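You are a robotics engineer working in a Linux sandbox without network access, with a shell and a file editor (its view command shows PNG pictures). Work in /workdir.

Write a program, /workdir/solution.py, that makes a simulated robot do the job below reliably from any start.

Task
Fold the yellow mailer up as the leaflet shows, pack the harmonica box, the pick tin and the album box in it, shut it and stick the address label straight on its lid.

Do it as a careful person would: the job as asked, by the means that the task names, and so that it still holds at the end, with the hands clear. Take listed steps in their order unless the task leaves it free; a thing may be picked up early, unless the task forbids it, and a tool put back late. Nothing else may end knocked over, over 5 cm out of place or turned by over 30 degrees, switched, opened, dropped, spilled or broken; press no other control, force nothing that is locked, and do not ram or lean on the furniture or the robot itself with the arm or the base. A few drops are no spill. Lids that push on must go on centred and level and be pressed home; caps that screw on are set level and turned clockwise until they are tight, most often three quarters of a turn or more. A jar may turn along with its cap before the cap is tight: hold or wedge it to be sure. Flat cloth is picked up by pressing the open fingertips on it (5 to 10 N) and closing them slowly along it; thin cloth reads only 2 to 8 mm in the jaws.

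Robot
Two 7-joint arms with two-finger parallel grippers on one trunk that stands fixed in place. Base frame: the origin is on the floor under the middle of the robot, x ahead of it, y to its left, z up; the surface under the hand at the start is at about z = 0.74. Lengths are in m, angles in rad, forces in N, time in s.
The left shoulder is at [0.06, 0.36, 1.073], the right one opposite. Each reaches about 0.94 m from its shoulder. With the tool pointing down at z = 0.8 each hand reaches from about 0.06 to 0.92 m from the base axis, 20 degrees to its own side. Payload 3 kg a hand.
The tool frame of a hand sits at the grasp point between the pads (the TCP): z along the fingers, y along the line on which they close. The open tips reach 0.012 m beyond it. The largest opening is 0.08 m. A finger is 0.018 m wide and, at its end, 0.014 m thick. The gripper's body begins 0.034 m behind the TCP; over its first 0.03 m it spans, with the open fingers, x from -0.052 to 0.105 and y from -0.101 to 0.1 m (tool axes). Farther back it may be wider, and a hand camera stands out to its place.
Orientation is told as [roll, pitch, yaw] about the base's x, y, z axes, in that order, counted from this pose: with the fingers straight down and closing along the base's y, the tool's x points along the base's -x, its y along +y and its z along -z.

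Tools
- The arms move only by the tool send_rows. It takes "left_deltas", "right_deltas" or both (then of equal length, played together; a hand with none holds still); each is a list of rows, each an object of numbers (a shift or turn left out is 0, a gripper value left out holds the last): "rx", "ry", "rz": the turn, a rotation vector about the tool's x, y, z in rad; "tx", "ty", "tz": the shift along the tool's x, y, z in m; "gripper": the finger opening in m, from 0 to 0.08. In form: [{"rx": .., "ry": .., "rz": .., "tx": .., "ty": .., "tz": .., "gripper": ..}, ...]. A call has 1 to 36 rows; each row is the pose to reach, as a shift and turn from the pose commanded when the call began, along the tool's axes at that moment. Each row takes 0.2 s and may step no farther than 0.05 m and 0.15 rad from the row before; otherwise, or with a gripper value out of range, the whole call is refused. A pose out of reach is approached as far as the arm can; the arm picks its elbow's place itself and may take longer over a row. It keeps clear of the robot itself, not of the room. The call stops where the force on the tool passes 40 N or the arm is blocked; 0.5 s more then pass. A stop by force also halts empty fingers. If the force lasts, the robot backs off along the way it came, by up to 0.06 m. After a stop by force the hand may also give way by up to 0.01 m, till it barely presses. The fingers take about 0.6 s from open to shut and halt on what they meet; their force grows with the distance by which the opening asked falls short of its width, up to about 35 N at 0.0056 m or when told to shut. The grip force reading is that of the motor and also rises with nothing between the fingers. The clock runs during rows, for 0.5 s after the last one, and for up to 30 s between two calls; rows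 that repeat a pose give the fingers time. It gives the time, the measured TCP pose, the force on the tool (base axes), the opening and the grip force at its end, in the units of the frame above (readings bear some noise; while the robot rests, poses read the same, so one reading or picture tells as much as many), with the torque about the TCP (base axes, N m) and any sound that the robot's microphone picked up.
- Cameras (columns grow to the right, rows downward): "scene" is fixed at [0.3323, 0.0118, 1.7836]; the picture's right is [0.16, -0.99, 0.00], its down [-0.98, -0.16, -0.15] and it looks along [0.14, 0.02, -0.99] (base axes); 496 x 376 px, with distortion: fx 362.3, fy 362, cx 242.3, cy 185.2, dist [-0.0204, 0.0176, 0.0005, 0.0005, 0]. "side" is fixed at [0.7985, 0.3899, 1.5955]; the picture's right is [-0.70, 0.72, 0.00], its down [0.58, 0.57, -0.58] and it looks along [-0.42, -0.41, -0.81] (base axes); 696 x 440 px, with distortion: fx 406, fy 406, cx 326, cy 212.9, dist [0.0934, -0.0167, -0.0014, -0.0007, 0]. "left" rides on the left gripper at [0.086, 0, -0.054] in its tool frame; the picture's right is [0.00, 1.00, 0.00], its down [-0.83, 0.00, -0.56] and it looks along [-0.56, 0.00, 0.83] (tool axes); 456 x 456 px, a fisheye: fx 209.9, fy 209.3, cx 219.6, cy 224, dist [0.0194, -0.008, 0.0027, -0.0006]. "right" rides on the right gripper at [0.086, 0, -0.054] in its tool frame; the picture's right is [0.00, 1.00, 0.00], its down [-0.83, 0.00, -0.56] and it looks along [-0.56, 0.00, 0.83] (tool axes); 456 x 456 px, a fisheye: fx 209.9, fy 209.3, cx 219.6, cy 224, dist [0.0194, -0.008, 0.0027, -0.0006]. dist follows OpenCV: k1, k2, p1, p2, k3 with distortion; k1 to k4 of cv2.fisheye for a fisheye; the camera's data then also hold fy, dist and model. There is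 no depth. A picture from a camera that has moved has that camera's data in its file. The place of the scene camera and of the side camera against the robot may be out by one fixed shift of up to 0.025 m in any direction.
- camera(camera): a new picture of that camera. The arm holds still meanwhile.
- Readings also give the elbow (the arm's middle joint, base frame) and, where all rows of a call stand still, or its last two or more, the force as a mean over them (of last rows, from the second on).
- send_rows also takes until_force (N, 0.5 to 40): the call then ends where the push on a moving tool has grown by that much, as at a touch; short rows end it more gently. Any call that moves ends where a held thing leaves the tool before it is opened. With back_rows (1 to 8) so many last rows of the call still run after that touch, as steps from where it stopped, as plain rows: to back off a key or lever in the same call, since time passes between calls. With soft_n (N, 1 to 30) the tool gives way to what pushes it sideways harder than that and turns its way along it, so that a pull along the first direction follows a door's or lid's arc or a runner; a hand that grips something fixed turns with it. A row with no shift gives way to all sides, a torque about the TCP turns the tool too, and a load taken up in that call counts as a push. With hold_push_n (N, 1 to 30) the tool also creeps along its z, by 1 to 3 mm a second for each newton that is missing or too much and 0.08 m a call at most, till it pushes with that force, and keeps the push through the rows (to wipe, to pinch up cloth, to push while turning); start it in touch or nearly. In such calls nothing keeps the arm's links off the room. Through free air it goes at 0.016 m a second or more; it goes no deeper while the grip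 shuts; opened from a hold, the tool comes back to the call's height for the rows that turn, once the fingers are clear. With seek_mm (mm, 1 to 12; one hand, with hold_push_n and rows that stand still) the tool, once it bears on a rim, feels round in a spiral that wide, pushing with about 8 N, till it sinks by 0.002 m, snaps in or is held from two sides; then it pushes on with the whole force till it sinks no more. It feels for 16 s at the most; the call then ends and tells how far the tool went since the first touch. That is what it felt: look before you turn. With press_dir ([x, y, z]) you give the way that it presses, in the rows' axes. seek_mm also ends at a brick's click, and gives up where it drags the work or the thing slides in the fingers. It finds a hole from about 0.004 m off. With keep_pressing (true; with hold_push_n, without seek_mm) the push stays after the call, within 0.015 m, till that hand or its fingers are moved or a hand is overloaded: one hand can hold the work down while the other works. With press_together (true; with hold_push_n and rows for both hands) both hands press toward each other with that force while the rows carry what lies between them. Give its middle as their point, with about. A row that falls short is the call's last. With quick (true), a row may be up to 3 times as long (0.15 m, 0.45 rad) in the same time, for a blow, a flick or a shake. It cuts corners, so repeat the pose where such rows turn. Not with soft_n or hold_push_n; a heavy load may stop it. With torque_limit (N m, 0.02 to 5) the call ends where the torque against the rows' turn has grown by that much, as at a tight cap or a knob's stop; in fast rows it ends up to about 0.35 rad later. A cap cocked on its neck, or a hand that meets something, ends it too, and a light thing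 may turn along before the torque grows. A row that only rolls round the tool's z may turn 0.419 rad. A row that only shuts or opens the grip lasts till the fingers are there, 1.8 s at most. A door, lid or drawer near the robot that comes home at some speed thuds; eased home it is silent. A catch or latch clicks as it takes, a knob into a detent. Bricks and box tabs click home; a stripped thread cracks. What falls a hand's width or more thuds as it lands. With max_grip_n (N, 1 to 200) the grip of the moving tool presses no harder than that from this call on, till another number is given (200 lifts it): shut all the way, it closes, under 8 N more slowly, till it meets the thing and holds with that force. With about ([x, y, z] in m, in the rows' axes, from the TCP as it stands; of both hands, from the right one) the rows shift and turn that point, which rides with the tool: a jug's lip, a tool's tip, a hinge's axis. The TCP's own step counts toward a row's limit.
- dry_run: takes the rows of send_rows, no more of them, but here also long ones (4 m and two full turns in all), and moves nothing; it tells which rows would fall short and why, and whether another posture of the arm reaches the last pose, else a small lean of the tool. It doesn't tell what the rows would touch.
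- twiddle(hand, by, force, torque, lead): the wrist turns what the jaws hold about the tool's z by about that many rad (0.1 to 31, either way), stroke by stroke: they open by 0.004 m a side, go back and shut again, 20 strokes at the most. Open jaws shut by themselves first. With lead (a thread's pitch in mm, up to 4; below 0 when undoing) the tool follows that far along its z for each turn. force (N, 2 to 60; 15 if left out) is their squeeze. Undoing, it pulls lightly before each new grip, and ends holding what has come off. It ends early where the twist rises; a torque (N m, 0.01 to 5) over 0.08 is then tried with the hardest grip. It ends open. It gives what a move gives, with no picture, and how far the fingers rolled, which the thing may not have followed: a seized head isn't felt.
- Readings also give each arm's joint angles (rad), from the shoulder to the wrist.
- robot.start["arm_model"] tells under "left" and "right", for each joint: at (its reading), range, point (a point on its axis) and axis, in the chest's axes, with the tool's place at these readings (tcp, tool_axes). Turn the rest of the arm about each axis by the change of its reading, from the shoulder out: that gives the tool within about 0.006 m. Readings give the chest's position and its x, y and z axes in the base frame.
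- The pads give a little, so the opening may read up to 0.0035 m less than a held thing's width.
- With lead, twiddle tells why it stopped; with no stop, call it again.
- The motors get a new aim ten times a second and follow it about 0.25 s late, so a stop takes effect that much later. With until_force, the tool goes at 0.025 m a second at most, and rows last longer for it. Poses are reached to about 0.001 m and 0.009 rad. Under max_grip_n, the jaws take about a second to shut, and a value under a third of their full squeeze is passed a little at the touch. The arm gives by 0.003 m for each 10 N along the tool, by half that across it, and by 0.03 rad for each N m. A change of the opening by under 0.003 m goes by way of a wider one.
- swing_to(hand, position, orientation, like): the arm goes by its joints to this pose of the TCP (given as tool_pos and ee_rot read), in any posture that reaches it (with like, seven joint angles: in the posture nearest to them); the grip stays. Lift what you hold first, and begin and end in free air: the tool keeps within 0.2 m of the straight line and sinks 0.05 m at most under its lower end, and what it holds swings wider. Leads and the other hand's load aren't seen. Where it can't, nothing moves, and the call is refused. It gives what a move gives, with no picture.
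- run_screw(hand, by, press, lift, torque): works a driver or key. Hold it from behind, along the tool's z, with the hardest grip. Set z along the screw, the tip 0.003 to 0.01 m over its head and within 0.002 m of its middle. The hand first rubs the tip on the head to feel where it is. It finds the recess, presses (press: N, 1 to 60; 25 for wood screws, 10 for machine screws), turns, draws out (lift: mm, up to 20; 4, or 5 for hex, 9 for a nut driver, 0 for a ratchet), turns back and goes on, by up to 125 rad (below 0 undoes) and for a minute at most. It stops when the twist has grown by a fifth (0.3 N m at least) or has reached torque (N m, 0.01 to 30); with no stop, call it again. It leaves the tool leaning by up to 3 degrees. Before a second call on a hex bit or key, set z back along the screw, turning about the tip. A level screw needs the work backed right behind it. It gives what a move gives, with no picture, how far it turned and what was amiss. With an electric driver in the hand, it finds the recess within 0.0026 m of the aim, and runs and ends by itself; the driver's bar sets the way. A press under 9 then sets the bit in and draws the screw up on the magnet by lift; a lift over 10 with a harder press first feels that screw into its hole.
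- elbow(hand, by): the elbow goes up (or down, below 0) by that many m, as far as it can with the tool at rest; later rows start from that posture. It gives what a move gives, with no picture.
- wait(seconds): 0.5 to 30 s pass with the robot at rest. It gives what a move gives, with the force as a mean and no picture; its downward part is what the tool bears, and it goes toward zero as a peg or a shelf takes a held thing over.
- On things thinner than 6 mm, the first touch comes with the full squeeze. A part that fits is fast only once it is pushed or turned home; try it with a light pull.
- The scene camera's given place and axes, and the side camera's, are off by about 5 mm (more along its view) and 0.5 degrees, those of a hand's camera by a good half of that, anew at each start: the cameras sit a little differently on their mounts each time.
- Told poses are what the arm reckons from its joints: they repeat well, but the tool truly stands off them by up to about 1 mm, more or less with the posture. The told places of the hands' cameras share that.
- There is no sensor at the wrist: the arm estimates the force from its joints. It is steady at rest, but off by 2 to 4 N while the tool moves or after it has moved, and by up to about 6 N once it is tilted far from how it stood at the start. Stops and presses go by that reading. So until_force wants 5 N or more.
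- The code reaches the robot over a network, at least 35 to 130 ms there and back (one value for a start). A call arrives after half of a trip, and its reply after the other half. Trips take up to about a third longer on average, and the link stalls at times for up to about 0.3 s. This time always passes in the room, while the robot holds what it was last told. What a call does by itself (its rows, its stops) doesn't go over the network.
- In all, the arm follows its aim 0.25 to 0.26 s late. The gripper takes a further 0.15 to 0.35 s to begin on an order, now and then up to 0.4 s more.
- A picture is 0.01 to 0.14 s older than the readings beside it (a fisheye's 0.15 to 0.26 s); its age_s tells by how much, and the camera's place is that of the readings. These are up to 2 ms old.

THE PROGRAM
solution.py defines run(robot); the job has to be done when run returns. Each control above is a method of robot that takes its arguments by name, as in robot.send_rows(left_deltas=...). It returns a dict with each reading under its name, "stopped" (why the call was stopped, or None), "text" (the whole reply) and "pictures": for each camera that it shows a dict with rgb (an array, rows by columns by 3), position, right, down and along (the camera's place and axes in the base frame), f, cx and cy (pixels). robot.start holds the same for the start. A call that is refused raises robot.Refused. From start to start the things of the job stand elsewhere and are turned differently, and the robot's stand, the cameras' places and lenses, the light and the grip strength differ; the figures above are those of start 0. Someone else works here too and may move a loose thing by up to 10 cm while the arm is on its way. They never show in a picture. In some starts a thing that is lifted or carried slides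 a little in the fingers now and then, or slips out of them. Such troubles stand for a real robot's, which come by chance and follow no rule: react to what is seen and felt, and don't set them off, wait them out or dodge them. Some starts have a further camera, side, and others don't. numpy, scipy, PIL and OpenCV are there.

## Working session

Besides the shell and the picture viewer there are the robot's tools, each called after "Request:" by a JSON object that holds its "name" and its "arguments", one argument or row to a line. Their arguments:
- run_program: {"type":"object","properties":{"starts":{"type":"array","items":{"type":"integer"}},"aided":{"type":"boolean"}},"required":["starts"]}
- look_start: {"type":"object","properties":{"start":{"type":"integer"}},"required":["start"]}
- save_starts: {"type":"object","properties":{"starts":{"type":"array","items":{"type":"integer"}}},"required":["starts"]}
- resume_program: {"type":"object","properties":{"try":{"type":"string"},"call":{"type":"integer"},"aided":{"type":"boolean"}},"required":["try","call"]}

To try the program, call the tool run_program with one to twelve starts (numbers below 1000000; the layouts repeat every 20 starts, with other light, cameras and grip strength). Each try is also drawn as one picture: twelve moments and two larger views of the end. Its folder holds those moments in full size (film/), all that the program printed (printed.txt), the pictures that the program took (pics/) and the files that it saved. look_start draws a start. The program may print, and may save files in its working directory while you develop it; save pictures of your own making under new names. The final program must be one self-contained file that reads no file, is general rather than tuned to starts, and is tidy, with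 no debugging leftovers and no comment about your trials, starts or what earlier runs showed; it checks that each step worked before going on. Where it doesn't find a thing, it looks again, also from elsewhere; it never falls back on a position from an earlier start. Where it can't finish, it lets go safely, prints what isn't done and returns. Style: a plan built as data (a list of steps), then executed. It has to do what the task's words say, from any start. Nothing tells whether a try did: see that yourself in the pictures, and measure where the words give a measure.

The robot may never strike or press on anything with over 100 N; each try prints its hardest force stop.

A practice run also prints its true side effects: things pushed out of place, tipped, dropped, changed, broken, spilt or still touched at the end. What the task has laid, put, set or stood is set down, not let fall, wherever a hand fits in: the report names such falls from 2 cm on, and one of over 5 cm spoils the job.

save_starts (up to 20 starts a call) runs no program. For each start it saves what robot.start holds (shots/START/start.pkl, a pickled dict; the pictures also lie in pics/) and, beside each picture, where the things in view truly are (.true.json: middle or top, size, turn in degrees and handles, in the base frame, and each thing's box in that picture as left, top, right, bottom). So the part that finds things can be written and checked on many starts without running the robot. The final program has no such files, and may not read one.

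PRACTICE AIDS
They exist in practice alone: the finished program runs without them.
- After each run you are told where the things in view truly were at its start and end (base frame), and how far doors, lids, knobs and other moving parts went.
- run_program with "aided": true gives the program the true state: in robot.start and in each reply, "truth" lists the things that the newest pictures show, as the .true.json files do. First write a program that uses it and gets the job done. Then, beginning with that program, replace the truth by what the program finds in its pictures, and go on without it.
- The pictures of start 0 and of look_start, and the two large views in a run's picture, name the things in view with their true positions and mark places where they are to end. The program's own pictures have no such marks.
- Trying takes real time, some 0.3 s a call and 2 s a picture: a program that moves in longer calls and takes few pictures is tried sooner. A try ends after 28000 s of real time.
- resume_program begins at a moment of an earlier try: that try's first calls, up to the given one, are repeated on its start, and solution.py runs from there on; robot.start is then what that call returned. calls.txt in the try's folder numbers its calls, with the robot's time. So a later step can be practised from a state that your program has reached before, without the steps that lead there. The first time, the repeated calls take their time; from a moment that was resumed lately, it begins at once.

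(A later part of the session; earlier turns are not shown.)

```bash
cd /workdir && cat p/3_arms.py p/4_room.py p/5_job.py
```

```text
# ---------------------------------------------------------------- moving

WORLD = Frame(0, 0, 0)
HIGH = 320
SHOULDER = {hand: np.array([60.0, 360 * SIDE[hand]]) for hand in HANDS}


def reach(hand, points):
    return np.linalg.norm(np.asarray(points)[..., :2] - SHOULDER[hand], axis=-1)


def bearing(hand, point):
    """How far the arm turns inward to reach a point."""
    x, y = point[:2] - SHOULDER[hand]
    return -SIDE[hand] * np.degrees(np.arctan2(y, x))


def wrist_roll(hand, pose):
    """How far the wrist is rolled from the middle of its range."""
    azimuth = np.degrees(np.arctan2(pose.axes[1, 0], pose.axes[0, 0]))
    return wrap(azimuth - SIDE[hand] * (135 - bearing(hand, pose.point)))


def turn_between(a, b):
    return Rotation.from_matrix(a.axes.T @ b.axes).as_rotvec()


def blend(a, b, part):
    axes = a.axes @ Rotation.from_rotvec(part * turn_between(a, b)).as_matrix()
    return Pose(a.point + part * (b.point - a.point), axes, a.opening + part * (b.opening - a.opening))


def shifted(pose, shift):
    return pose._replace(point=pose.point + shift)


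def at_height(pose, height):
    return shifted(pose, (0, 0, height + TIP[2] - pose.point[2]))


class Arms:
    """Moves the hands along lists of poses, and keeps the newest readings."""

    def __init__(self, robot):
        self.robot, self.reading = robot, robot.wait(seconds=0.5)
        self.aim = {hand: self.pose(hand) for hand in HANDS}

    def pose(self, hand):
        axes = Rotation.from_euler("xyz", self.reading[f"{hand}_ee_rot"]).as_matrix() @ down(180)
        return Pose(1000 * np.array(self.reading[f"{hand}_tool_pos"]) - TABLE, axes,
                    np.clip(1000 * self.reading[f"{hand}_gripper_width"], 0, 80))

    def lag(self, hand):
        """How far what the hand presses on keeps it from its aim."""
        return self.pose(hand).point - self.aim[hand].point

    def course(self, paths, step, turn):
        """Rows of poses that take each hand through its path, in step with the other."""
        rows = [{hand: self.aim[hand] for hand in paths}]
        for k in range(max(map(len, paths.values()))):
            legs = {}
            for hand, path in paths.items():
                a, b = rows[-1][hand], path[min(k, len(path) - 1)]
                legs[hand] = a, b._replace(opening=a.opening if b.opening is None else b.opening)
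            count = max(max(np.linalg.norm(b.point - a.point) / step, abs(b.opening - a.opening) / step,
                            np.degrees(np.linalg.norm(turn_between(a, b))) / turn, 1) for a, b in legs.values())
            rows += [{hand: blend(*leg, part) for hand, leg in legs.items()}
                     for part in np.linspace(0, 1, int(np.ceil(count)) + 1)[1:]]
        return rows[1:]

    def delta(self, hand, pose):
        aim = self.aim[hand]
        values = np.r_[(pose.point - aim.point) @ aim.axes / 1000, turn_between(aim, pose), pose.opening / 1000]
        return dict(zip(("tx", "ty", "tz", "rx", "ry", "rz", "gripper"), map(float, values)))

    def play(self, rows, **options):
        while rows:
            batch = rows[:36]
            deltas = {f"{hand}_deltas": [self.delta(hand, row[hand]) for row in batch] for hand in batch[0]}
            self.reading = self.robot.send_rows(**deltas, **options)
            stopped = self.reading["stopped"] or ""
            last_row = re.search(r"row (\d+)", stopped)
            done = np.clip(int(last_row[1]), 1, len(batch)) if last_row else len(batch)
            self.aim.update(batch[done - 1])
            if stopped or "out of reach" in self.reading["text"]:
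                short = max(np.linalg.norm(self.lag(hand)) for hand in batch[0])
                self.aim.update({hand: self.pose(hand)._replace(opening=self.aim[hand].opening) for hand in batch[0]})
                need("left the tool" in stopped or not stopped and short < 5, stopped or "a pose was out of reach")
            rows = rows[done:]

    def move(self, paths, step=40, turn=8, hold=0, **options):
        """Follow the paths at so many mm and degrees a row, then hold still for some rows."""
        rows = self.course({hand: [path] if isinstance(path, Pose) else path for hand, path in paths.items()},
                           step, turn)
        self.play(rows + rows[-1:] * hold, **options)

    def travel(self, goals, step=40):
        """Cross over to above the goals at the present height, rolling each wrist the way it can, and descend."""
        paths = {}
        for hand, goal in goals.items():
            start = self.aim[hand]
            over = shifted(goal, (0, 0, max(0, start.point[2] - goal.point[2])))
            roll = wrist_roll(hand, over) - wrist_roll(hand, start)
            paths[hand] = [Pose((start.point + over.point) / 2, rz(roll / 2) @ start.axes), over, goal]
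        self.move(paths, step)

    def grip(self, hand, opening, hold=3, **options):
        """Set the jaws and give the opening that they come to."""
        self.play([{hand: self.aim[hand]._replace(opening=opening)}] * (1 + hold), **options)
        return self.pose(hand).opening

    def pinch_card(self, hand, name):
        need(1 < self.grip(hand, 0) < 6, f"the {name} is not in the jaws")

    def wait(self, seconds):
        self.reading = self.robot.wait(seconds=seconds)

    def swing(self, hand, x, y):
        """Go by the joints to high over a spot, with the elbow up and the camera toward the robot."""
        pose = WORLD((x, y, HIGH), down(180), opening=self.aim[hand].opening)
        inward = float(np.radians(bearing(hand, pose.point)))
        self.reading = self.robot.swing_to(hand=hand, position=((pose.point + TABLE) / 1000).tolist(),
                                           orientation=[0, 0, 0], like=[inward, -0.35, 0, 2.45, 0, 1.05, inward])
        self.aim[hand] = self.pose(hand) if self.reading["stopped"] else pose
        need(not self.reading["stopped"], self.reading["stopped"])


# ---------------------------------------------------------------- room to work

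BLANK_MIDDLE = (0, 55, 0)
BLANK = [plate.corners for plate in MAILER.plates.values()]

# A station is a place of the mailer: where the arms like it, how far from there they still manage, the yaws
# that do, what must lie on the table, and the room that the mailer and the hands take up near the table.
Station = namedtuple("Station", "best limits yaws footing room")


def circle(x, y, radius):
    return np.transpose(cos_sin(np.arange(0, 360, 15))) * radius + (x, y)


STATIONS = {
    "walls": Station((460, 0), (430, 540, -150, 90), [180], rectangle(-100, 190, -150, 130),
                     [circle(0, 55, 260), rectangle(-125, 125, -270, 330)]),
    "sides": Station((500, -30), (480, 560, -200, 90), [-90, -80, -100], rectangle(-200, 200, -90, 90),
                     [circle(0, 0, 200), rectangle(-335, 335, -115, 140), rectangle(-40, 40, 0, 270)]),
    "lid": Station((470, -40), (430, 540, -200, 60), [180], rectangle(-110, 110, -90, 110),
                   [rectangle(-150, 150, -260, 270)]),
}


def ground(outlines, frames, margin=0):
    """A map of the ground that outlines cover in any of the frames."""
    bare = np.ones(MAP.shape[:2], np.uint8)
    for frame in frames:
        for outline in outlines:
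            cells = (frame.world(np.c_[outline, np.zeros(len(outline))])[:, :2] - MAP_CORNER) / CELL
            cv2.fillPoly(bare, [np.round(cells[:, ::-1]).astype(np.int32)], 0)
    return cv2.distanceTransform(bare, cv2.DIST_L2, 5) * CELL <= margin


def item_ground(items, margin):
    covers = [ground([SHAPES[name].plates[name].corners], [Frame.of(state)], margin) for name, state in items.items()]
    return np.any(covers + [np.zeros(MAP.shape[:2])], 0)


def frames_between(start, goal, pivot=(0, 0, 0), count=8):
    return [start.toward(goal, part, pivot) for part in np.linspace(0, 1, count + 1)]


def find_obstacles(views, table, mailer, items, label):
    """A map of what stands on the table besides the mailer and the things to pack."""
    free = (from_above(views, "table", 0) > 0.15) | ground(BLANK, [Frame.of(mailer)], 12) | item_ground(items, 20)
    things = cv2.morphologyEx(cv2.erode(table, np.ones((7, 7))) * ~free, cv2.MORPH_OPEN, np.ones((7, 7)))
    return (things > 0) | ground([FEEDER, LABEL.plates["label"].corners], [Frame.of(label)], 5)


def place_station(station, table, obstacles):
    """The frame of a station that keeps clear of the obstacles and is easiest on the arms."""
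    x, y = np.moveaxis(MAP, -1, 0)
    x0, x1, y0, y1 = station.limits
    effort = np.where((x >= x0) & (x <= x1) & (y >= y0) & (y <= y1), np.linalg.norm(MAP - station.best, axis=2), np.inf)
    crowding = np.clip(1 - cv2.distanceTransform(np.uint8(~obstacles), cv2.DIST_L2, 5) * CELL / 35, 0, 1) ** 2
    costs = [effort + 3 * abs(yaw - station.yaws[0]) + 10 * correlate(crowding, stencil(station.room, yaw, 400))
             + 5 * correlate(1 - table, stencil([station.footing], yaw, 400)) for yaw in station.yaws]
    turn, row, column = np.unravel_index(np.argmin(costs), np.shape(costs))
    return Frame(*MAP[row, column], station.yaws[turn])


def blank_route(start, goal):
    """The flat blank first slides to the station, where it has room to turn."""
    middle = goal.world(BLANK_MIDDLE) - start.axes @ BLANK_MIDDLE
    there = Frame(*middle[:2], start.yaw)
    return frames_between(start, there, count=4) + frames_between(there, goal, BLANK_MIDDLE, 24)[1:]


def work_ground(stations):
    """A map of the ground that the things to pack must keep off from the first station on."""
    walls, sides = stations["walls"], stations["sides"]
    return (ground(BLANK + [rectangle(-70, 70, -200, 0)], [walls], 15)
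            | ground([rectangle(-238, 238, -58, 58), rectangle(-140, 140, -90, 90)], frames_between(walls, sides), 15)
            | ground([rectangle(-285, 285, -70, 135), rectangle(-195, 195, -150, 240)], [sides]))


def parking_place(name, table, taken, obstacles, others, liked):
    """The frame nearest to a liked spot where the right hand can set an item down and take it up again."""
    length, width = ITEMS[name][:2]
    body = [SHAPES[name].plates[name].corners]
    fingers = [rectangle(-14, 14, -width / 2 - 30, width / 2 + 30)]
    hand = [rectangle(-35, 35, -112, 112), rectangle(-125, 125, -30, 30)]
    jaws = [rectangle(-14, 14, -52, 52)]
    occupied = item_ground(others, 6)
    barred = (cv2.erode(table, np.ones((7, 7))) == 0) | taken | occupied | ground(jaws, map(Frame.of, others.values()))
    distance = np.where(np.abs(reach(RIGHT, MAP) - 525) < 235, np.linalg.norm(MAP - liked, axis=2), np.inf)
    yaws = range(180, 360, 15)
    costs = [distance + 1e4 * sum(correlate(image, stencil(outlines, yaw, 140)) for image, outlines in
                                  ((barred, body), (occupied, fingers), (obstacles, hand))) for yaw in yaws]
    turn, row, column = np.unravel_index(np.argmin(costs), np.shape(costs))
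    need(costs[turn][row, column] < 5e3, f"there is no room to put the {name} aside")
    return Frame(*MAP[row, column], yaws[turn])


# ---------------------------------------------------------------- what the robot knows

class Job:
    """The arms, and where the pictures last showed each thing."""

    def __init__(self, robot):
        self.arms = Arms(robot)
        self.mounts = {hand: np.zeros(6) for hand in HANDS}
        self.mailer = self.label = self.table = self.obstacles = self.carried_to = None
        self.views, self.items, self.stations, self.soft = [], {}, {}, set()

    @property
    def box(self):
        return Frame.of(self.mailer)

    def fold(self, name):
        return self.mailer.get(name, 0)

    def view(self, hand):
        picture = self.arms.robot.camera(camera=hand)["pictures"][hand]
        return View(hand, picture, self.arms.pose(hand), self.mounts[hand])

    def rise(self):
        aims = {hand: at_height(aim, HIGH) for hand, aim in self.arms.aim.items() if aim.point[2] < HIGH}
        if aims:
            self.arms.move(aims)

    def stand_aside(self, hand):
        self.arms.swing(hand, 400, 470 * SIDE[hand])

    def watch(self, x, y):
        """Look down on a spot with both hands."""
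        self.rise()
        spots = {hand: (np.clip(x - 50, 400, 600), y + 180 * SIDE[hand]) for hand in HANDS}
        for hand in sorted(HANDS, key=lambda h: np.linalg.norm(self.arms.aim[h].point[:2] - spots[OTHER[h]])):
            self.arms.swing(hand, *spots[hand])
        self.arms.play([{hand: self.arms.aim[hand]._replace(opening=0) for hand in HANDS}] * 2)
        self.views = [self.view(hand) for hand in HANDS]
        return self.views

    def search(self, spot, find):
        """Look at a spot, and from around it if need be, till find(views) gives something."""
        views = []
        for shift in ((0, 0), (110, -120), (110, 120), (-60, 0)):
            views += self.watch(*(spot[:2] + np.array(shift)))
            found = find(views)
            if found:
                self.views = views
                return found
        return None

    def look(self, hoped):
        """Find the mailer again, where hoped gives the folds that have been worked on."""
        before = self.mailer
        place = self.carried_to or self.box
        guesses = [{**before, **hoped, "x": place.x, "y": place.y, "yaw": place.yaw}, before]
        found = self.search(place.world((0, 30, 0)), lambda views: track_mailer(views, guesses, hoped, self.soft))
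        need(found, "the mailer is not to be seen")
        self.mailer, self.carried_to = found, None
        self.soft.update(hoped)

    def find_items(self, names):
        """Find these things anew, in the last pictures or in more."""
        for name in names:
            find = partial(find_item, name=name, table=self.table)
            found = find(self.views) or self.search(Frame.of(self.items.get(name, self.mailer)).origin * (1, 0.5, 0), find)
            need(found, f"the {name} is not to be seen")
            self.items[name] = found


def survey(job):
    """Find everything, true up the hand cameras on the blank's outline, and lay out the stations."""
    arms = job.arms
    blank = job.search(np.array([500, 0]), find_blank)
    need(blank, "the mailer is not to be seen")
    views, middle = list(job.views), Frame.of(blank).world(BLANK_MIDDLE)
    job.stand_aside(RIGHT)
    for hand in HANDS:
        for x, y, azimuth in ((0, 70, 90), (70, 20, 0)):
            arms.move({hand: WORLD(middle + (x, y * SIDE[hand], 210), down(azimuth * SIDE[hand]))}, hold=2)
            views.append(job.view(hand))
        job.rise()
        job.stand_aside(hand)
    job.mailer = fit(views, MAILER, blank, {"x": 20, "y": 20, "yaw": 10}, (8, 4, 2.5, 2.5), job.mounts)
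    need(all(support([view], MAILER, job.mailer) > 0.6 for view in views[-4:]), "the pictures of the blank disagree")
    job.views, job.table = views, find_table(views)
    job.find_items(ITEMS)
    job.label = find_label(views) or job.search(np.array([550, 150]), find_label)
    need(job.label, "the label is not to be seen")
    job.obstacles = find_obstacles(views, job.table, job.mailer, job.items, job.label)
    job.stations = {name: place_station(station, job.table, job.obstacles) for name, station in STATIONS.items()}


def surveyed(job):
    return bool(job.stations)


def at_station(job, name):
    goal = job.stations[name]
    return np.linalg.norm(job.box.origin - goal.origin) < 15 and abs(wrap(job.box.yaw - goal.yaw)) < 6
```

```bash
cd /workdir && cat p/6_fold.py p/7_pack.py p/9_plan.py
```

```text
# ---------------------------------------------------------------- folding
# A crease springs back by about a third, so each is folded well beyond square and held there.

SET_TIME = 5
FRONT_HINGE, BACK_HINGE = np.array([0, -56.5, 1.5]), np.array([0, 56.5, 1.5])
SIDE_FINGER = (0, 47, 12)


def slide_blank(job):
    """Slide and turn the flat blank with a shut fingertip in each of two opposite notches."""
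    arms, route = job.arms, blank_route(job.box, job.stations["walls"])

    def stretch(notch):
        """As much of the route as keeps the left hand's notch on the left."""
        leftward = [(frame.axes @ (notch[0] * 0.9, notch[1] * 0.44, 0))[1] > 0.35 for frame in route]
        return route[:(leftward + [False]).index(False)]

    def finger(frame, hand, gap=1.0, height=0.4):
        half = np.abs(frame.axes[:2, :2]) @ (8.5, 13.5)
        return frame((*(SIDE[hand] * np.array(notch) * ((137, 58) + half + gap)), height), down(180 - frame.yaw))

    notch = max(((1, 1), (1, -1), (-1, 1), (-1, -1)), key=lambda corner: len(stretch(corner)))
    frames = stretch(notch)
    arms.travel({hand: finger(frames[0], hand, 9, 12) for hand in HANDS})
    arms.move({hand: [finger(frames[0], hand, 9), finger(frames[0], hand)] for hand in HANDS}, 3)
    job.carried_to = frames[-1]
    arms.move({hand: [finger(frame, hand) for frame in frames] for hand in HANDS}, 11)
    arms.move({hand: [finger(frames[-1], hand, 7), finger(frames[-1], hand, 7, 20)] for hand in HANDS}, 8)


def raise_front_wall(job):
    """Hold the base down, pick the wall's edge up by friction, get a finger under it and fold it over."""
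    arms, box = job.arms, job.box

    def holder(height):
        return box((0, 48, height), rx(-22) @ down(90), (8, 0, 12), 70)

    def picker(y, z, roll=0):
        return box((-25, y, z), rz(-5) @ ry(roll) @ down(-90), (-8.5, 25, 12), 40)

    def lifter(y, z, depth=0, tilt=0, roll=9):
        return box((25, y, z), rz(3) @ rx(tilt) @ ry(roll) @ down(-90), (-8.5, -25, 12 - depth))

    def under(angle, depth, tilt, roll, push):
        c, s = cos_sin(angle)
        return lifter(edge + 71 * (1 - c) + push, 1.5 + 71 * s, depth, tilt, roll)

    arms.travel({RIGHT: holder(30), LEFT: picker(-134, 27)})
    arms.move({RIGHT: holder(8), LEFT: picker(-134, 5)}, 8)
    arms.move({RIGHT: holder(-3), LEFT: picker(-134, -1.5)}, 1.5)
    level = arms.lag(LEFT)[2] - 1.2
    arms.move({LEFT: [picker(-134, level), picker(-124, level)]}, 1.5)
    edge = -124 + (arms.lag(LEFT) @ box.axes)[1]
    arms.move({LEFT: [picker(edge + 3, level), picker(edge + 4, level + 9.5, 9)]}, 2)
    arms.move({LEFT: lifter(edge + 4, level + 1.6)}, 2, 2.9)
    arms.move({LEFT: [under(10, 9, 8, 9, 3), under(16, 11, 18, 9, 2), under(25, 14, 25, 9, 0)]}, 3)
    arms.move({LEFT: [under(40, 18, 25, 5, -1), under(60, 20, 25, 0, -1)]
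               + [on_front(box, angle) for angle in (80, 100, 115, 131)]}, 6)
    arms.wait(SET_TIME)
    arms.move({LEFT: [on_front(box, angle) for angle in (110, 85, 60)] + [box((0, -150, 150), down(-90))]}, 15)


def on_front(box, angle, tilt=27, height=56, x=0):
    """Fingertips on the outside of the front wall."""
    return box(FRONT_HINGE + rx(-angle) @ (x, -height, -1.5), rx(tilt) @ down(-90), (-8.5, 0, 12))


def break_back_crease(job):
    """Hold the back wall flat and swing the base up by the front wall, so that this crease gives and no other."""
    arms, box = job.arms, job.box

    def pinch(base=0, lean=14):
        return box(BACK_HINGE + rx(-base) @ (0, -113, 0) + rx(lean) @ (25, 0, 55), rx(lean) @ down(0), TCP)

    def holder(y, z):
        return box((0, y, z), rx(-50) @ down(-90), (-8, 0, 12), 70)

    arms.travel({LEFT: box((25, -85, 150), rx(14) @ down(0), TCP, 60), RIGHT: holder(190, 150)})
    arms.move({LEFT: pinch(), RIGHT: holder(88, 10)}, 25)
    arms.pinch_card(LEFT, "front wall")
    arms.move({RIGHT: holder(88, -3)}, 2)
    arms.move({LEFT: [pinch(angle) for angle in np.linspace(0, 72, 8)]}, 8)
    arms.wait(4)
    arms.move({LEFT: [pinch(angle) for angle in (60, 48, 35)]}, 10)
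    arms.move({RIGHT: [holder(88, 30), holder(130, 130), holder(200, 220)]}, 15)
    arms.move({LEFT: [pinch(24), pinch(12), pinch(), pinch(0, 0), pinch(0, -15), pinch(0, -33)]}, 10)
    arms.wait(4)
    arms.move({LEFT: [pinch(0, -15), pinch(0, 0), pinch()]}, 10)
    arms.grip(LEFT, 60)


def hold_side_chain(arms, box, hand, other_goal):
    """Press the near side wall flat on the table, while the other hand gets ready."""
    def holder(height):
        return box((172, 0, height), ry(22) @ down(0), (8, 0, 12), 76)
    arms.travel({hand: holder(35), OTHER[hand]: other_goal})
    arms.move({hand: holder(10)}, 9)
    arms.move({hand: holder(-3)}, 2)


def raise_back_wall(job):
    """Get under the lid's end, lift it upright and fold the back wall over."""
    arms, box = job.arms, job.box

    def behind(angle, height, tilt):
        corner = 8.5 * np.clip((180 - tilt - angle) / 10, -1, 1)
        return box(BACK_HINGE + rx(angle) @ (45, height, -1.5), rx(-tilt) @ down(-90), (corner, 0, 12))

    hold_side_chain(arms, box, LEFT, behind(35, 310, 60))
    arms.move({RIGHT: [behind(15, 290, 70), behind(13, 240, 72)]}, 25)
    arms.move({RIGHT: [behind(25, 205, 75), behind(42, 172, 78), behind(60, 170, 78), behind(78, 170, 78),
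                       behind(84, 64, 75), behind(100, 65, 57)]}, 15)
    arms.move({RIGHT: [behind(*spot, 45) for spot in np.linspace((112, 67), (146, 53), 4)]}, 6)
    arms.wait(SET_TIME + 1)
    arms.move({RIGHT: [behind(120, 60, 50), behind(100, 60, 60), behind(82, 66, 75), behind(76, 190, 78),
                       behind(62, 290, 40)]}, 15)


def square_front_wall(job):
    """Fold the front wall nearly flat on the base, so that it comes to rest upright."""
    arms, box = job.arms, job.box
    push = partial(on_front, box, height=62, x=-35)
    ready = box((-35, -150, 130), down(-90))
    hold_side_chain(arms, box, RIGHT, ready)
    arms.move({LEFT: push(45, height=72)}, 25)
    arms.move({LEFT: [push(angle, height=58) for angle in (60, 80, 100, 120)] + [push(135, 20)]}, 8)
    arms.move({LEFT: [push(145, 15), push(160, 15)]}, 1.2)
    arms.wait(SET_TIME + 1)
    arms.move({LEFT: [push(angle, 20) for angle in (140, 120, 100, 80, 65)] + [ready]}, 8)


def front_corner(box, lift=0, lean=0):
    """A pinch on the left end of the front wall."""
    return box(FRONT_HINGE + rx(lean) @ (-66, 0, 56.5) + (0, 0, lift), rx(lean) @ ry(-22) @ down(180), TCP)


def front_middle(box, lift=0, y=0):
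    """A pinch on the front wall that keeps the hand between the lid's wings."""
    return box(FRONT_HINGE + (-30, y, 56 + lift), down(180), TCP)


def take_front_corner(arms, box, hand):
    arms.travel({hand: front_corner(box, 60)._replace(opening=60)})
    arms.move({hand: front_corner(box)}, 20)
    arms.pinch_card(hand, "front wall")


def take_front_middle(arms, box):
    arms.travel({LEFT: front_middle(box, 60, -80)._replace(opening=44)})
    arms.move({LEFT: [front_middle(box, 40), front_middle(box)]}, 20)
    arms.pinch_card(LEFT, "front wall")


def leave_front_middle(arms, box):
    arms.grip(LEFT, 30)
    arms.move({LEFT: [front_middle(box, 37), front_middle(box, 60, -100)]}, 20)


def carry_mailer(job, goal, pinch):
    job.carried_to = goal
    job.arms.move({LEFT: [pinch(frame, 3) for frame in frames_between(job.box, goal)]}, 20)


def turn_to_sides(job):
    """Carry the mailer by its front wall till the front faces the robot."""
    arms, goal = job.arms, job.stations["sides"]
    job.stand_aside(RIGHT)
    take_front_corner(arms, job.box, LEFT)
    carry_mailer(job, goal, partial(front_corner, lean=8))
    arms.move({LEFT: front_corner(goal, lean=-1.5)}, 3, hold=3)
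    arms.grip(LEFT, 50)


def fold_ears(job, hand):
    """Fold in both ears on this hand's side while the other hand holds the front wall."""
    arms, box, holder = job.arms, job.box.mirror(hand == LEFT), OTHER[hand]

    def on_front_ear(angle, z=53):
        return box(rz(angle) @ (40, -11, z) + (85, -56.5, 0), down(-90), SIDE_FINGER, 80)

    def from_side(x, near, far, z=16):
        return box((x, (near + far) / 2, z), ry(55) @ down(180), opening=far - near)

    take_front_corner(arms, box, holder)
    arms.travel({hand: on_front_ear(-50, 100)})
    arms.move({hand: on_front_ear(-50)}, 20)
    arms.move({hand: [on_front_ear(angle) for angle in np.linspace(-25, 158, 9)]}, 8)
    arms.wait(SET_TIME)
    arms.move({hand: [on_front_ear(133), on_front_ear(108), on_front_ear(83), on_front_ear(83, 100)]}, 10)
    arms.move({hand: [box((210, 0, 150), ry(20) @ down(225)), from_side(195, -2, 72, 80), from_side(155, -2, 72, 20)]})
    arms.move({hand: [from_side(x, -2, far) for x, far in ((133, 72), (133, 58), (131, 44), (122, 28), (109, 22), (87, 22))]}, 5)
    arms.move({hand: [from_side(85, 22, 22)] * 3 + [from_side(64, 23, 23), from_side(64, 35, 35)]}, 5)
    arms.wait(SET_TIME)
    arms.move({hand: [from_side(64, 23, 23), from_side(105, 23, 23), from_side(195, 23, 23, 80)]}, 10)
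    arms.move({hand: box((250, 0, 200), ry(20) @ down(225)), holder: front_corner(box, lean=-1.5)})
    arms.grip(holder, 50)


def on_flap(box, back, lid=0, flap=0, out=0, tip=0, pivot=0):
    """A pinch on the flap at these fold angles, with the mailer tipped about a line at x = pivot."""
    point = BACK_HINGE + rx(back) @ ((-52 - pivot, 71, 0) + rx(lid) @ ((0, 109.5, 0) + rx(flap) @ (0, 49.5 + out, 0)))
    return box(ry(-tip) @ point + (pivot, 0, 0), ry(-tip) @ rx(back + lid + flap - 90) @ ry(-10) @ down(180), TCP)


def take_flap(job, box, hand):
    angles = [job.fold(name) for name in ("back", "lid", "flap")]
    job.arms.travel({hand: on_flap(box, *angles, out=55)._replace(opening=76)})
    job.arms.move({hand: on_flap(box, *angles)}, 15)
    job.arms.pinch_card(hand, "flap")


def roll_side(job, hand):
    """Raise this hand's side wall, roll it over the ears and press its tabs home."""
    arms, box, holder = job.arms, job.box.mirror(hand == LEFT), OTHER[hand]
    pivot, full_tip = (-89.5, 27) if job.fold(f"{holder} outer") > 45 else (-236, 19)

    def tipped(part):
        return on_flap(box, 82, 1, 1, tip=part * full_tip, pivot=pivot)

    def outer_face(x, z, tilt, opening=0):
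        return box((x, -12, z), ry(tilt) @ down(-90), (0, opening / 2 + 14, 12), opening)

    def under(part, angle, radius, tilt):
        x, _, z = ry(-part * full_tip) @ (ry(-angle) @ (radius, 0, 0) + (88 - pivot, 0, 0))
        return outer_face(x + pivot, z, tilt)

    def astride(x, z, tilt, opening):
        return box((x, -12, z), ry(tilt) @ down(-90), (0, -opening / 2, 12), opening)

    def over(x, z, opening=None):
        return box((x, -12, z), down(-90), opening=opening)

    take_flap(job, box, holder)
    arms.travel({hand: outer_face(250, 190, 30)})
    arms.move({holder: [tipped(0), tipped(0.5), tipped(1)],
               hand: [outer_face(250, 180, 35), outer_face(260, 160, 50), under(1, -9, 185, 72)]}, 20)
    arms.move({hand: under(1, -9, 130, 72)}, 15)
    lowering = ((1, 0, 130, 72), (0.75, 12, 130, 68), (0.5, 26, 128, 60), (0.25, 42, 126, 50), (0, 58, 124, 40))
    arms.move({holder: [tipped(row[0]) for row in lowering], hand: [under(*row) for row in lowering]}, 8, 4.6)
    arms.move({hand: [under(0, 75, 120, 30), under(0, 92, 116, 20)]}, 10)
    # With the back wall leaning, its ear lifts the wall top so that the tabs pass over the base.
    arms.move({holder: on_flap(box, 78)}, 5)
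    arms.move({hand: [outer_face(68, 112, 20), outer_face(52, 110, 20, 76)]}, 6)
    for stage in ((118, 58, 35, 74), (92, 58, 35, 45), (91, 50, 15, 36), (91, 39, 3, 30), (90, 39, 0, 14)):
        arms.move({hand: astride(*stage)}, 3, 3.4)
    arms.move({hand: over(84.5, 37, 8)}, hold=15)
    arms.move({hand: over(74, 37, 34)}, 5, hold=2)
    arms.move({holder: on_flap(box, 89, 1.3, 1.3)}, 5)
    arms.move({hand: over(84, 33, 12)}, 3)
    need(arms.grip(hand, 0, hold=8, max_grip_n=7) < 14, "the side wall does not close")
    for height in (27, 24, 21, 19):
        arms.move({hand: over(84, height)}, 1, hold=5)
    arms.move({hand: over(84, 31, 22)}, hold=5, max_grip_n=200)
    arms.move({hand: over(84, 19)}, 1, hold=8)
    arms.move({hand: over(84, 33)}, 3)
    arms.grip(hand, 30)
    arms.move({holder: on_flap(box, 87)}, 5)
    arms.move({hand: [over(84, 95), box((215, -40, 170), down(-90))]}, 20)
    arms.grip(holder, 60)


def fold_wing(job, hand):
    """Fold in the lid's wing on this hand's side while the other hand holds the flap."""
    arms, box, holder = job.arms, job.box.mirror(hand == LEFT), OTHER[hand]
    axes = ry(25) @ down(-90)

    def on_wing(angle, radius=48):
        return box(rz(-angle) @ (radius, 11, 142) + (77, 61, 0), axes, SIDE_FINGER)

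    clear = box((200, -10, 175), axes, SIDE_FINGER, 80)
    take_flap(job, box, holder)
    arms.travel({hand: clear})
    arms.move({hand: [on_wing(-25, 100), on_wing(-20, 52)], holder: on_flap(box, 88)})
    arms.move({hand: [on_wing(*spot) for spot in np.linspace((0, 52), (166, 44), 8)]}, 7)
    arms.wait(SET_TIME)
    arms.move({hand: [on_wing(141), on_wing(116), on_wing(86), clear]}, 10)
    arms.grip(holder, 60)


def bend_lid_back(job):
    """Lay the lid back out of the hands' way, which also creases the flap."""
    arms, box, mirrored = job.arms, job.box, job.box.mirror()
    take_front_middle(arms, box)
    take_flap(job, mirrored, RIGHT)
    arms.move({RIGHT: [on_flap(mirrored, 88, 2 - angle, angle) for angle in np.linspace(10, 95, 8)]}, 6)
    arms.wait(SET_TIME)
    arms.move({RIGHT: [on_flap(mirrored, 88, 2 - angle, angle) for angle in (80, 66, 52)]}, 8)
    arms.grip(RIGHT, 50)
    leave_front_middle(arms, box)


def turn_to_lid(job):
    """Carry the packed mailer by its front wall till the front faces the left hand."""
    arms, goal = job.arms, job.stations["lid"]
    job.stand_aside(RIGHT)
    take_front_middle(arms, job.box)
    carry_mailer(job, goal, front_middle)
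    arms.move({LEFT: front_middle(goal)})
    leave_front_middle(arms, goal)


LID_HINGE = BACK_HINGE + (0, 0, 71)


def raise_lid(job):
    """Push the lid upright from behind while the front wall is held."""
    arms, box = job.arms, job.box.mirror()

    def behind(angle, height, tilt):
        return box(LID_HINGE + (0, 2, 0) + rx(angle) @ (0, 1.5, height), rx(-tilt) @ down(180), (0, -54, 12), 80)

    take_front_middle(arms, job.box)
    arms.travel({RIGHT: box((0, 260, 220), rx(-30) @ down(180))})
    arms.move({RIGHT: behind(-68, 122, 52)})
    arms.move({RIGHT: [behind(angle, 98, 62) for angle in (-55, -40, -25, -10, 3)]}, 6)
    arms.wait(4)
    arms.move({RIGHT: box((0, 190, 140), rx(-50) @ down(180))}, 8)
    leave_front_middle(arms, job.box)


def shut_lid(job):
    """Steer the flap in behind the front wall, with the other hand as a backstop, and press the lid down."""
    arms, box = job.arms, job.box.mirror()

    def backstop(angle, low=17):
        """One finger on the back wall, the other on the lid."""
        c, s = cos_sin(angle)
        along = np.sqrt(80 ** 2 - (low * s) ** 2) - low * c
        tilt = np.degrees(np.arctan2(along * c + low, along * s))
        return box(LID_HINGE + (0, 2, 1 - low), rx(-tilt) @ down(180), (0, 40, 12), 80)

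    def on_lid(angle):
        return box(LID_HINGE + rx(angle) @ (0, 1.5, 86), rx(-2) @ down(180), (0, -47, 12), 80)

    def steer(lid, flap, tilt, along=38, off=0):
        corner = 8.5 * np.clip((90 + tilt - lid - flap) / 10, -1, 1)
        point = LID_HINGE + rx(lid) @ ((0, 0, 109.5) + rx(flap) @ (0, 1.5 + off, along + 8.5 + corner))
        return box(point, rx(tilt) @ down(-90), (corner, 0, 12), 50)

    lid, flap = job.fold("lid"), job.fold("flap")
    arms.travel({RIGHT: box((0, 190, 140), rx(-50) @ down(180), opening=80), LEFT: steer(lid, flap, 0, 53, 22)})
    arms.move({RIGHT: box((0, 110, 70), rx(-58) @ down(180), (0, 40, 12))})
    arms.move({LEFT: [steer(lid, flap, 0), steer(10, 60, 0), steer(24, 72, 5), steer(34, 86, 15)]}, 6)
    arms.move({RIGHT: backstop(34)}, 6)
    arms.move({LEFT: [steer(40, 102, 25), steer(46, 116, 32)], RIGHT: [backstop(40), backstop(46)]}, 3)
    arms.move({LEFT: [steer(54, 116, 35), steer(60, 116, 35), steer(60, 114, 35, off=3)],
               RIGHT: [backstop(54), backstop(61), backstop(70)]}, 3)
    arms.move({LEFT: [steer(60, 114, 35, 36, 28), box((0, -200, 170), down(-90))]}, 10)
    arms.move({RIGHT: [backstop(78, 14), on_lid(90)]}, 2)
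    arms.move({RIGHT: on_lid(93)}, 1)
    arms.wait(SET_TIME + 1)
    arms.move({RIGHT: box((0, 15, 110), down(180))}, 5)


# ---------------------------------------------------------------- the things to pack

LOW = 45


def grasp_pose(hand, frame, height, opening=None):
    """The jaws across an item that lies in this frame, whichever way round suits the wrist."""
    return min((frame((0, 0, height), down(azimuth), opening=opening) for azimuth in (0, 180)),
               key=lambda pose: abs(wrist_roll(hand, pose)))


def hand_for(frame, liked):
    """The liked hand if it reaches down to this spot, else the one that does better."""
    return min((liked, OTHER[liked]), key=lambda hand: max(abs(reach(hand, frame.origin) - 520), 256))


def holding(arms, hand, name):
    return abs(arms.pose(hand).opening - ITEMS[name].width + 1) < 4.5


def pick_up(job, name, hand, depth):
    """Look at an item from close above, grip it so deep and lift it over its like."""
    arms, item = job.arms, ITEMS[name]
    job.stand_aside(OTHER[hand])
    for _ in range(3):
        place = Frame.of(job.items[name])
        outward = max(0, 320 / reach(hand, place.origin) - 1) * (place.origin[:2] - SHOULDER[hand])
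        arms.travel({hand: shifted(grasp_pose(hand, place, 85, 75), (*outward, 0))})
        arms.wait(0.5)
        found = find_item([job.view(hand)], name, job.table)
        need(found, f"the {name} is not where it was")
        job.items[name] = found
        if np.linalg.norm(Frame.of(found).origin - place.origin) < 15 and abs(wrap(found["yaw"] - place.yaw, 180)) < 15:
            break
    azimuth = np.degrees(np.arctan2(*arms.aim[hand].axes[1::-1, 0]))
    place = Frame(found["x"], found["y"], azimuth + wrap(found["yaw"] - azimuth, 180))
    arms.move({hand: place((0, 0, item.height + 14), down(0), opening=item.width + 14)}, 20, hold=1)
    arms.move({hand: place((0, 0, item.height - depth), down(0))}, 5, until_force=12)
    arms.grip(hand, 0)
    need(holding(arms, hand, name), f"the {name} is not in the jaws")
    arms.move({hand: shifted(at_height(arms.aim[hand], LOW), (*(outward / 4), 0))}, 12)


def in_the_way(job):
    taken = work_ground(job.stations) | ground(BLANK, blank_route(job.box, job.stations["walls"]), 15)
    return taken, [name for name in reversed(ITEMS) if (item_ground({name: job.items[name]}, 0) & taken).sum() > 12]


def way_is_clear(job):
    job.find_items(ITEMS)
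    return not in_the_way(job)[1]


def clear_the_way(job):
    """Put aside each item that lies where the mailer or the hands have to go."""
    arms = job.arms
    taken, names = in_the_way(job)
    for name in names:
        item = ITEMS[name]
        others = {other: state for other, state in job.items.items() if other != name}
        spot = parking_place(name, job.table, taken, job.obstacles, others, job.stations["sides"].world((250, 0, 0))[:2])
        hops = [(RIGHT, spot, 0)]
        if hand_for(Frame.of(job.items[name]), RIGHT) == LEFT:
            hops.insert(0, (LEFT, job.box, 3))
        for hand, goal, floor in hops:
            on_blank = (item_ground({name: job.items[name]}, 0) & ground(BLANK, [job.box])).sum() * CELL ** 2
            lifted = 3 * min(1, 2 * on_blank / (item.length * item.width))
            pick_up(job, name, hand, item.height - 4 - lifted)
            arms.travel({hand: grasp_pose(hand, goal, LOW)}, 25)
            need(holding(arms, hand, name), f"the {name} slipped out")
            arms.move({hand: at_height(arms.aim[hand], floor + 5)}, 8)
            arms.grip(hand, item.width + 14)
            job.items[name] = {"x": goal.x, "y": goal.y, "yaw": goal.yaw}
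            job.rise()


# Where each item goes: x, the hand camera's azimuth, the hand's tilt, the fingertips' height and the grip's depth.
BERTHS = {"pick tin": (25, -90, 0, 29.5, 6), "album box": (-25, -90, 0, 29.5, 6), "harmonica box": (0, 0, 13, 40, 8)}


def pack(job, name):
    """Bring an item in from the side, low over the table, and set it as deep as the hand fits."""
    arms = job.arms
    job.find_items([name])
    place = Frame.of(job.items[name])
    side = np.sign(job.box.local(place.origin)[0])
    hand = hand_for(place, RIGHT if side > 0 else LEFT)
    x, azimuth, tilt, height, depth = BERTHS[name]
    axes = rx(tilt) @ down(azimuth if hand == RIGHT else 180 - azimuth)

    def above(x, z):
        return job.box((x, 1 - (z - height) * np.tan(np.radians(tilt)), z), axes)

    pick_up(job, name, hand, depth)
    arms.travel({hand: job.box((side * 215, -15, LOW), axes)}, 25)
    need(holding(arms, hand, name), f"the {name} slipped out")
    arms.move({hand: [above(side * 170, 105), above(x, 105)]}, 20)
    need(holding(arms, hand, name), f"the {name} slipped out")
    arms.move({hand: above(x, height)}, 8)
    arms.grip(hand, ITEMS[name].width + 6)
    arms.move({hand: above(x, 120)}, 20)


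def packed(job, name):
    """Whether the pictures show the item inside the mailer and nowhere else."""
    inside = np.uint8(ground([rectangle(-70, 70, -45, 45)], [job.box]))
    return (from_above(job.views, ITEMS[name].colour, 25) * inside).sum() > 8


# ---------------------------------------------------------------- the plan

# A step is done when its folds rest between their least and most angles and its check holds.
Step = namedtuple("Step", "name act folds check", defaults=[{}, None])
Fold = namedtuple("Fold", "usual least most", defaults=[-180, 180])
TRIES = 4

PLAN = [
    Step("find the things", survey, check=surveyed),
    Step("make room", clear_the_way, check=way_is_clear),
    Step("slide the blank into place", slide_blank, check=partial(at_station, name="walls")),
    Step("raise the front wall", raise_front_wall, {"front": Fold(75, 55, 110)}),
    Step("break the back wall's crease", break_back_crease, {"back": Fold(28, 16, 110), "front": Fold(72)}),
    Step("raise the back wall", raise_back_wall,
         {"back": Fold(78, 68, 100), "left back ear": Fold(0), "right back ear": Fold(0)}),
    Step("square the front wall", square_front_wall,
         {"front": Fold(92, 85, 110), "left front ear": Fold(-26), "right front ear": Fold(-26)}),
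    Step("turn the mailer to face the robot", turn_to_sides, check=partial(at_station, name="sides")),
    *[Step(f"fold in the {side} ears", partial(fold_ears, hand=side),
           {f"{side} front ear": Fold(94, 72, 115), f"{side} back ear": Fold(90, 72, 115)}) for side in HANDS],
    *[Step(f"roll the {side} side wall", partial(roll_side, hand=side),
           {f"{side} outer": Fold(90, 84, 96), f"{side} top": Fold(90), f"{side} inner": Fold(90)}) for side in HANDS],
    *[Step(f"fold in the {side} wing", partial(fold_wing, hand=side), {f"{side} wing": Fold(97, 85, 125)})
      for side in HANDS],
    Step("crease the lid and its flap", bend_lid_back, {"lid": Fold(-48, -64, -35), "flap": Fold(52)}),
    *[Step(f"pack the {name}", partial(pack, name=name), check=partial(packed, name=name)) for name in ITEMS],
    Step("turn the mailer for shutting", turn_to_lid, check=partial(at_station, name="lid")),
    Step("raise the lid", raise_lid, {"lid": Fold(-6, -20, 20)}),
    Step("shut the lid", shut_lid, {"lid": Fold(92, 86, 100), "flap": Fold(88)}),
]


def is_done(job, step):
    return (all(fold.least <= job.fold(name) <= fold.most for name, fold in step.folds.items())
            and (step.check is None or step.check(job)))


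def let_go(job):
    """Open the jaws a little and back the hands out along their fingers."""
    arms = job.arms
    low = {hand: aim for hand, aim in arms.aim.items() if aim.point[2] < HIGH}
    for hand in low:
        arms.grip(hand, min(80, arms.pose(hand).opening + 24), max_grip_n=200)
        arms.move({hand: shifted(arms.aim[hand], -50 * arms.aim[hand].axes[:, 2])}, 10)


def carry_out(job, step):
    """Try a step till the pictures show it done."""
    for _ in range(TRIES):
        if is_done(job, step):
            return
        try:
            step.act(job)
        except (Setback, job.arms.robot.Refused) as trouble:
            print(f"{step.name}: {trouble}")
            let_go(job)
        if surveyed(job):
            job.look({name: fold.usual for name, fold in step.folds.items()})
    need(is_done(job, step), f"it did not work in {TRIES} tries")


def run(robot):
    job = Job(robot)
    for number, step in enumerate(PLAN):
        try:
            carry_out(job, step)
        except (Setback, robot.Refused) as trouble:
            print(f"Could not {step.name}: {trouble}")
            print("Not done: " + "; ".join(left.name for left in PLAN[number:]))
            return
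    print("The mailer is folded, packed, shut and labelled.")
```

```bash
cd /workdir && cat vis.py && cat data.py && cat lg.sh last.sh && sed -n 1,70p src/x0.py && ls runs | tail -5 && ls runs/030_start19 | head -20
```

```text
"offline access to the program parts + recorded pictures"
import glob,sys,types,numpy as np,cv2,json,os
sys.path.insert(0,'/workdir'); import data
S=types.ModuleType('S'); src=''.join(open(f).read() for f in sorted(glob.glob('/workdir/p/[0-9]_*.py'))); open('/tmp/w/S.py','w').write(src); exec(compile(src,'/tmp/w/S.py','exec'),S.__dict__)
np.set_printoptions(precision=2,suppress=True,linewidth=200)
def tool(r,h): return S.Pose(np.array(r[h+'_tool_pos'])*1000-S.TABLE,S.Rotation.from_euler('xyz',r[h+'_ee_rot']).as_matrix()@S.down(180),r[h+'_gripper_width']*1000)
def views(d,mounts=None):
    F=data.files(d); V=[]; last=None; k=0
    for r in data.replies(d):
        if 'left_tool_pos' in r: last=r
        elif 'taken' in r and last:
            f=F[k]; k+=1; h=f[:-4].split('_')[-1]
            if h in S.HANDS:
                v=S.View(h,data.load(f),tool(last,h),mounts[h] if mounts else np.zeros(6)); v.file=f; v.truth={t['name']:t for t in r.get('truth',[])}; V.append(v)
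    return V
def true(t): return dict(x=t['centre'][0]*1000,y=t['centre'][1]*1000,yaw=t['yaw'])
def diff(a,b,p=360): return np.array([a['x']-b['x'],a['y']-b['y'],S.wrap(a['yaw']-b['yaw'],p)])
def draw(v,shape=None,state=None,sc=2,gain=1.4):
    im=cv2.resize(np.clip(v.lens['rgb'][:,:,::-1]*gain*(0.5+0.5*v.valid[...,None]),0,255).astype(np.uint8),None,fx=sc,fy=sc,interpolation=cv2.INTER_CUBIC)
    if shape:
        m=S.match_edges(v,shape,state,2.5); rim=np.vstack(shape.rims(state)); e=S.misses(m,rim)
        for p,ok in zip(v.project(rim[m.index]+m.offset),(abs(e)<1.5)&(m.strength>.5)): cv2.circle(im,tuple(np.round(((p+.5)*sc-.5)*16).astype(int)),20,(255,255,0) if ok else (255,0,255),-1,shift=4)
    return im[::-1,::-1].copy()
def sheet(ims,cols,tags=None):
    ims=list(ims)
    for i,t in enumerate(tags or []): cv2.putText(ims[i],str(t),(3,14),0,.5,(0,255,255))
    while len(ims)%cols: ims.append(ims[0]*0)
    cv2.imwrite('/workdir/v/m.png',np.vstack([np.hstack(ims[i:i+cols]) for i in range(0,len(ims),cols)]))
import glob,json,cv2,numpy as np
def run(s): return '/workdir/runs/%03d_start%d'%(29+s//10,s)
def files(d): return [f for f in sorted(glob.glob(d+'/pics/*.png')) if '/000_' not in f]
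def load(f):
    c=json.load(open(f[:-4]+'.json')); c['rgb']=np.ascontiguousarray(cv2.imread(f)[:,:,::-1]); return c
def pics(s): return [load(f) for f in files(run(s))]
def truth(s): return json.load(open(run(s)+'/truth.json'))
def replies(d): return [json.loads(l) for l in open(d+'/replies.jsonl')]
#!/bin/bash
cat $(/workdir/last.sh $1)/log.txt; date +%T
#!/bin/bash
ls -d /workdir/runs/* | tail -${1:-1} | head -1
import numpy as np, cv2, pickle, json, time
from scipy.spatial.transform import Rotation as Rot
np.set_printoptions(precision=1,suppress=True,linewidth=200)
_log=open('log.txt','w')
import builtins
def print(*a): builtins.print(*a,file=_log,flush=True)
R0=np.diag([-1.,1,-1]); HANDS=('left','right')
def rot_of(rpy): return Rot.from_euler('xyz',rpy).as_matrix()@R0
def Rz(a): return Rot.from_euler('z',a,degrees=True).as_matrix()
def Rx(a): return Rot.from_euler('x',a,degrees=True).as_matrix()
def Ry(a): return Rot.from_euler('y',a,degrees=True).as_matrix()
def down(cam):
    "fingers down, camera towards azimuth cam (deg)"
    return Rz(cam+180)@R0
class Frame:
    def __init__(s,x,y,yaw,z=740.): s.o=np.array([x,y,z],float); s.R=Rz(yaw); s.yaw=yaw; s.sg=1
    def side(s,sg): f=Frame(*s.o[:2],s.yaw); f.sg=sg; return f
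    def __call__(s,p,R,at=(0,0,12),g=None):
        "world pose (mm) with tool point `at` placed at p"
        if s.sg<0: p=np.array(p)*[-1,1,1]; at=np.array(at)*[1,-1,1]; R=np.diag([-1.,1,1])@R@np.diag([1.,-1,1])
        R=s.R@R; return s.o+s.R@np.array(p,float)-R@np.array(at,float),R,g
    def inv(s,pose,at=(0,0,12)): return s.R.T@(pose[0]+pose[1]@np.array(at,float)-s.o)
W=Frame(0,0,0)
def ints(v): return '('+','.join('%d'%round(x) for x in v)+')'
class Bot:
    def __init__(s,robot):
        s.r=robot; s.last=robot.start; s.T={}; s.log=[]; s.n=0; s.F=W; s.shown={}
        s.note(robot.start)
        if 'left_tool_pos' not in s.last: s.last=robot.wait(seconds=0.5)
        s.cmd={h:s.pose(h) for h in HANDS}; s.g={h:min(80,s.last[h+'_gripper_width']*1000)*(s.last[h+'_grip_force']<10) for h in HANDS}
    def note(s,r):
        open('replies.jsonl','a').write(json.dumps({k:v for k,v in r.items() if k not in ('pictures','text','arm_model')},default=str)+'\n')
        s.fresh=[t['name'] for t in r.get('truth',[])]
        for t in r.get('truth',[]): s.T[t['name']]=t
    def pose(s,h): return np.array(s.last[h+'_tool_pos'])*1000,rot_of(s.last[h+'_ee_rot']),None
    def force(s,h): return np.array(s.last[h+'_ft_force'])
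    def box(s):
        m=s.T['yellow mailer']; return Frame(m['centre'][0]*1000,m['centre'][1]*1000,m['yaw'])
    def snap(s,*cams):
        for c in cams:
            r=s.r.camera(camera=c); s.n+=1; s.note(r)
        s.angles(c)
        return r['pictures'][c]
    def state(s,full=False):
        m=s.T['yellow mailer']; A={''.join(w[0] for w in n.split()[2:]):s.T[n]['now'] for n in sorted(s.T) if 'now' in s.T[n]}; s.A=A
        A['box']='%s/%.0f/%d'%(ints(np.array(m['centre'])*1000-[0,0,741.5]),m['yaw'],m['tilt'])
        ch={k:v for k,v in A.items() if (v!=s.shown.get(k) or full if k=='box' else abs(v-(0 if full else s.shown.get(k,0)))>0.9)}; s.shown.update(ch)
        return ' '.join('%s=%s'%(k,v if k=='box' else round(v)) for k,v in ch.items())
    def angles(s,tag=''):
        t=s.state()
        if t: print('  #',s.n,t)
    def wait(s,t): s.last=s.r.wait(seconds=t); s.n+=1; s.note(s.last)
    def move(s,grip={},v=45,w=0.14,hold=0,say=None,left=None,right=None,**opts):
        T={h:(t if isinstance(t,list) else [t]) for h,t in (('left',left),('right',right)) if t is not None}
        for h in grip: T.setdefault(h,[s.cmd[h]])
        K=max(map(len,T.values())); path={h:[] for h in T}; cur={h:s.cmd[h] for h in T}
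        for k in range(K):
            nxt={h:T[h][min(k,len(T[h])-1)] for h in T}
            rv={h:Rot.from_matrix(cur[h][1].T@nxt[h][1]).as_rotvec() for h in T}
            n=max(1,*[int(np.ceil(max(np.linalg.norm(nxt[h][0]-cur[h][0])/v,np.linalg.norm(rv[h])/w,0 if nxt[h][2] is None else abs(nxt[h][2]-s.g[h])/v))) for h in T])
            for h in T:
                g0,g1=s.g[h],nxt[h][2]
                for i in range(1,n+1): path[h].append((cur[h][0]+(nxt[h][0]-cur[h][0])*i/n,cur[h][1]@Rot.from_rotvec(rv[h]*i/n).as_matrix(),None if g1 is None else g0+(g1-g0)*i/n))
                if g1 is not None: s.g[h]=g1
            cur=nxt
        for h in T: path[h]+=[path[h][-1]]*hold
        N=len(path[h])
        for i in range(0,N,36):
            a={}
            for h in T:
030_start15
030_start16
030_start17
030_start18
030_start19
calls.txt
film
film.png
log.txt
pics
printed.txt
replies.jsonl
solution.py
truth.json
```

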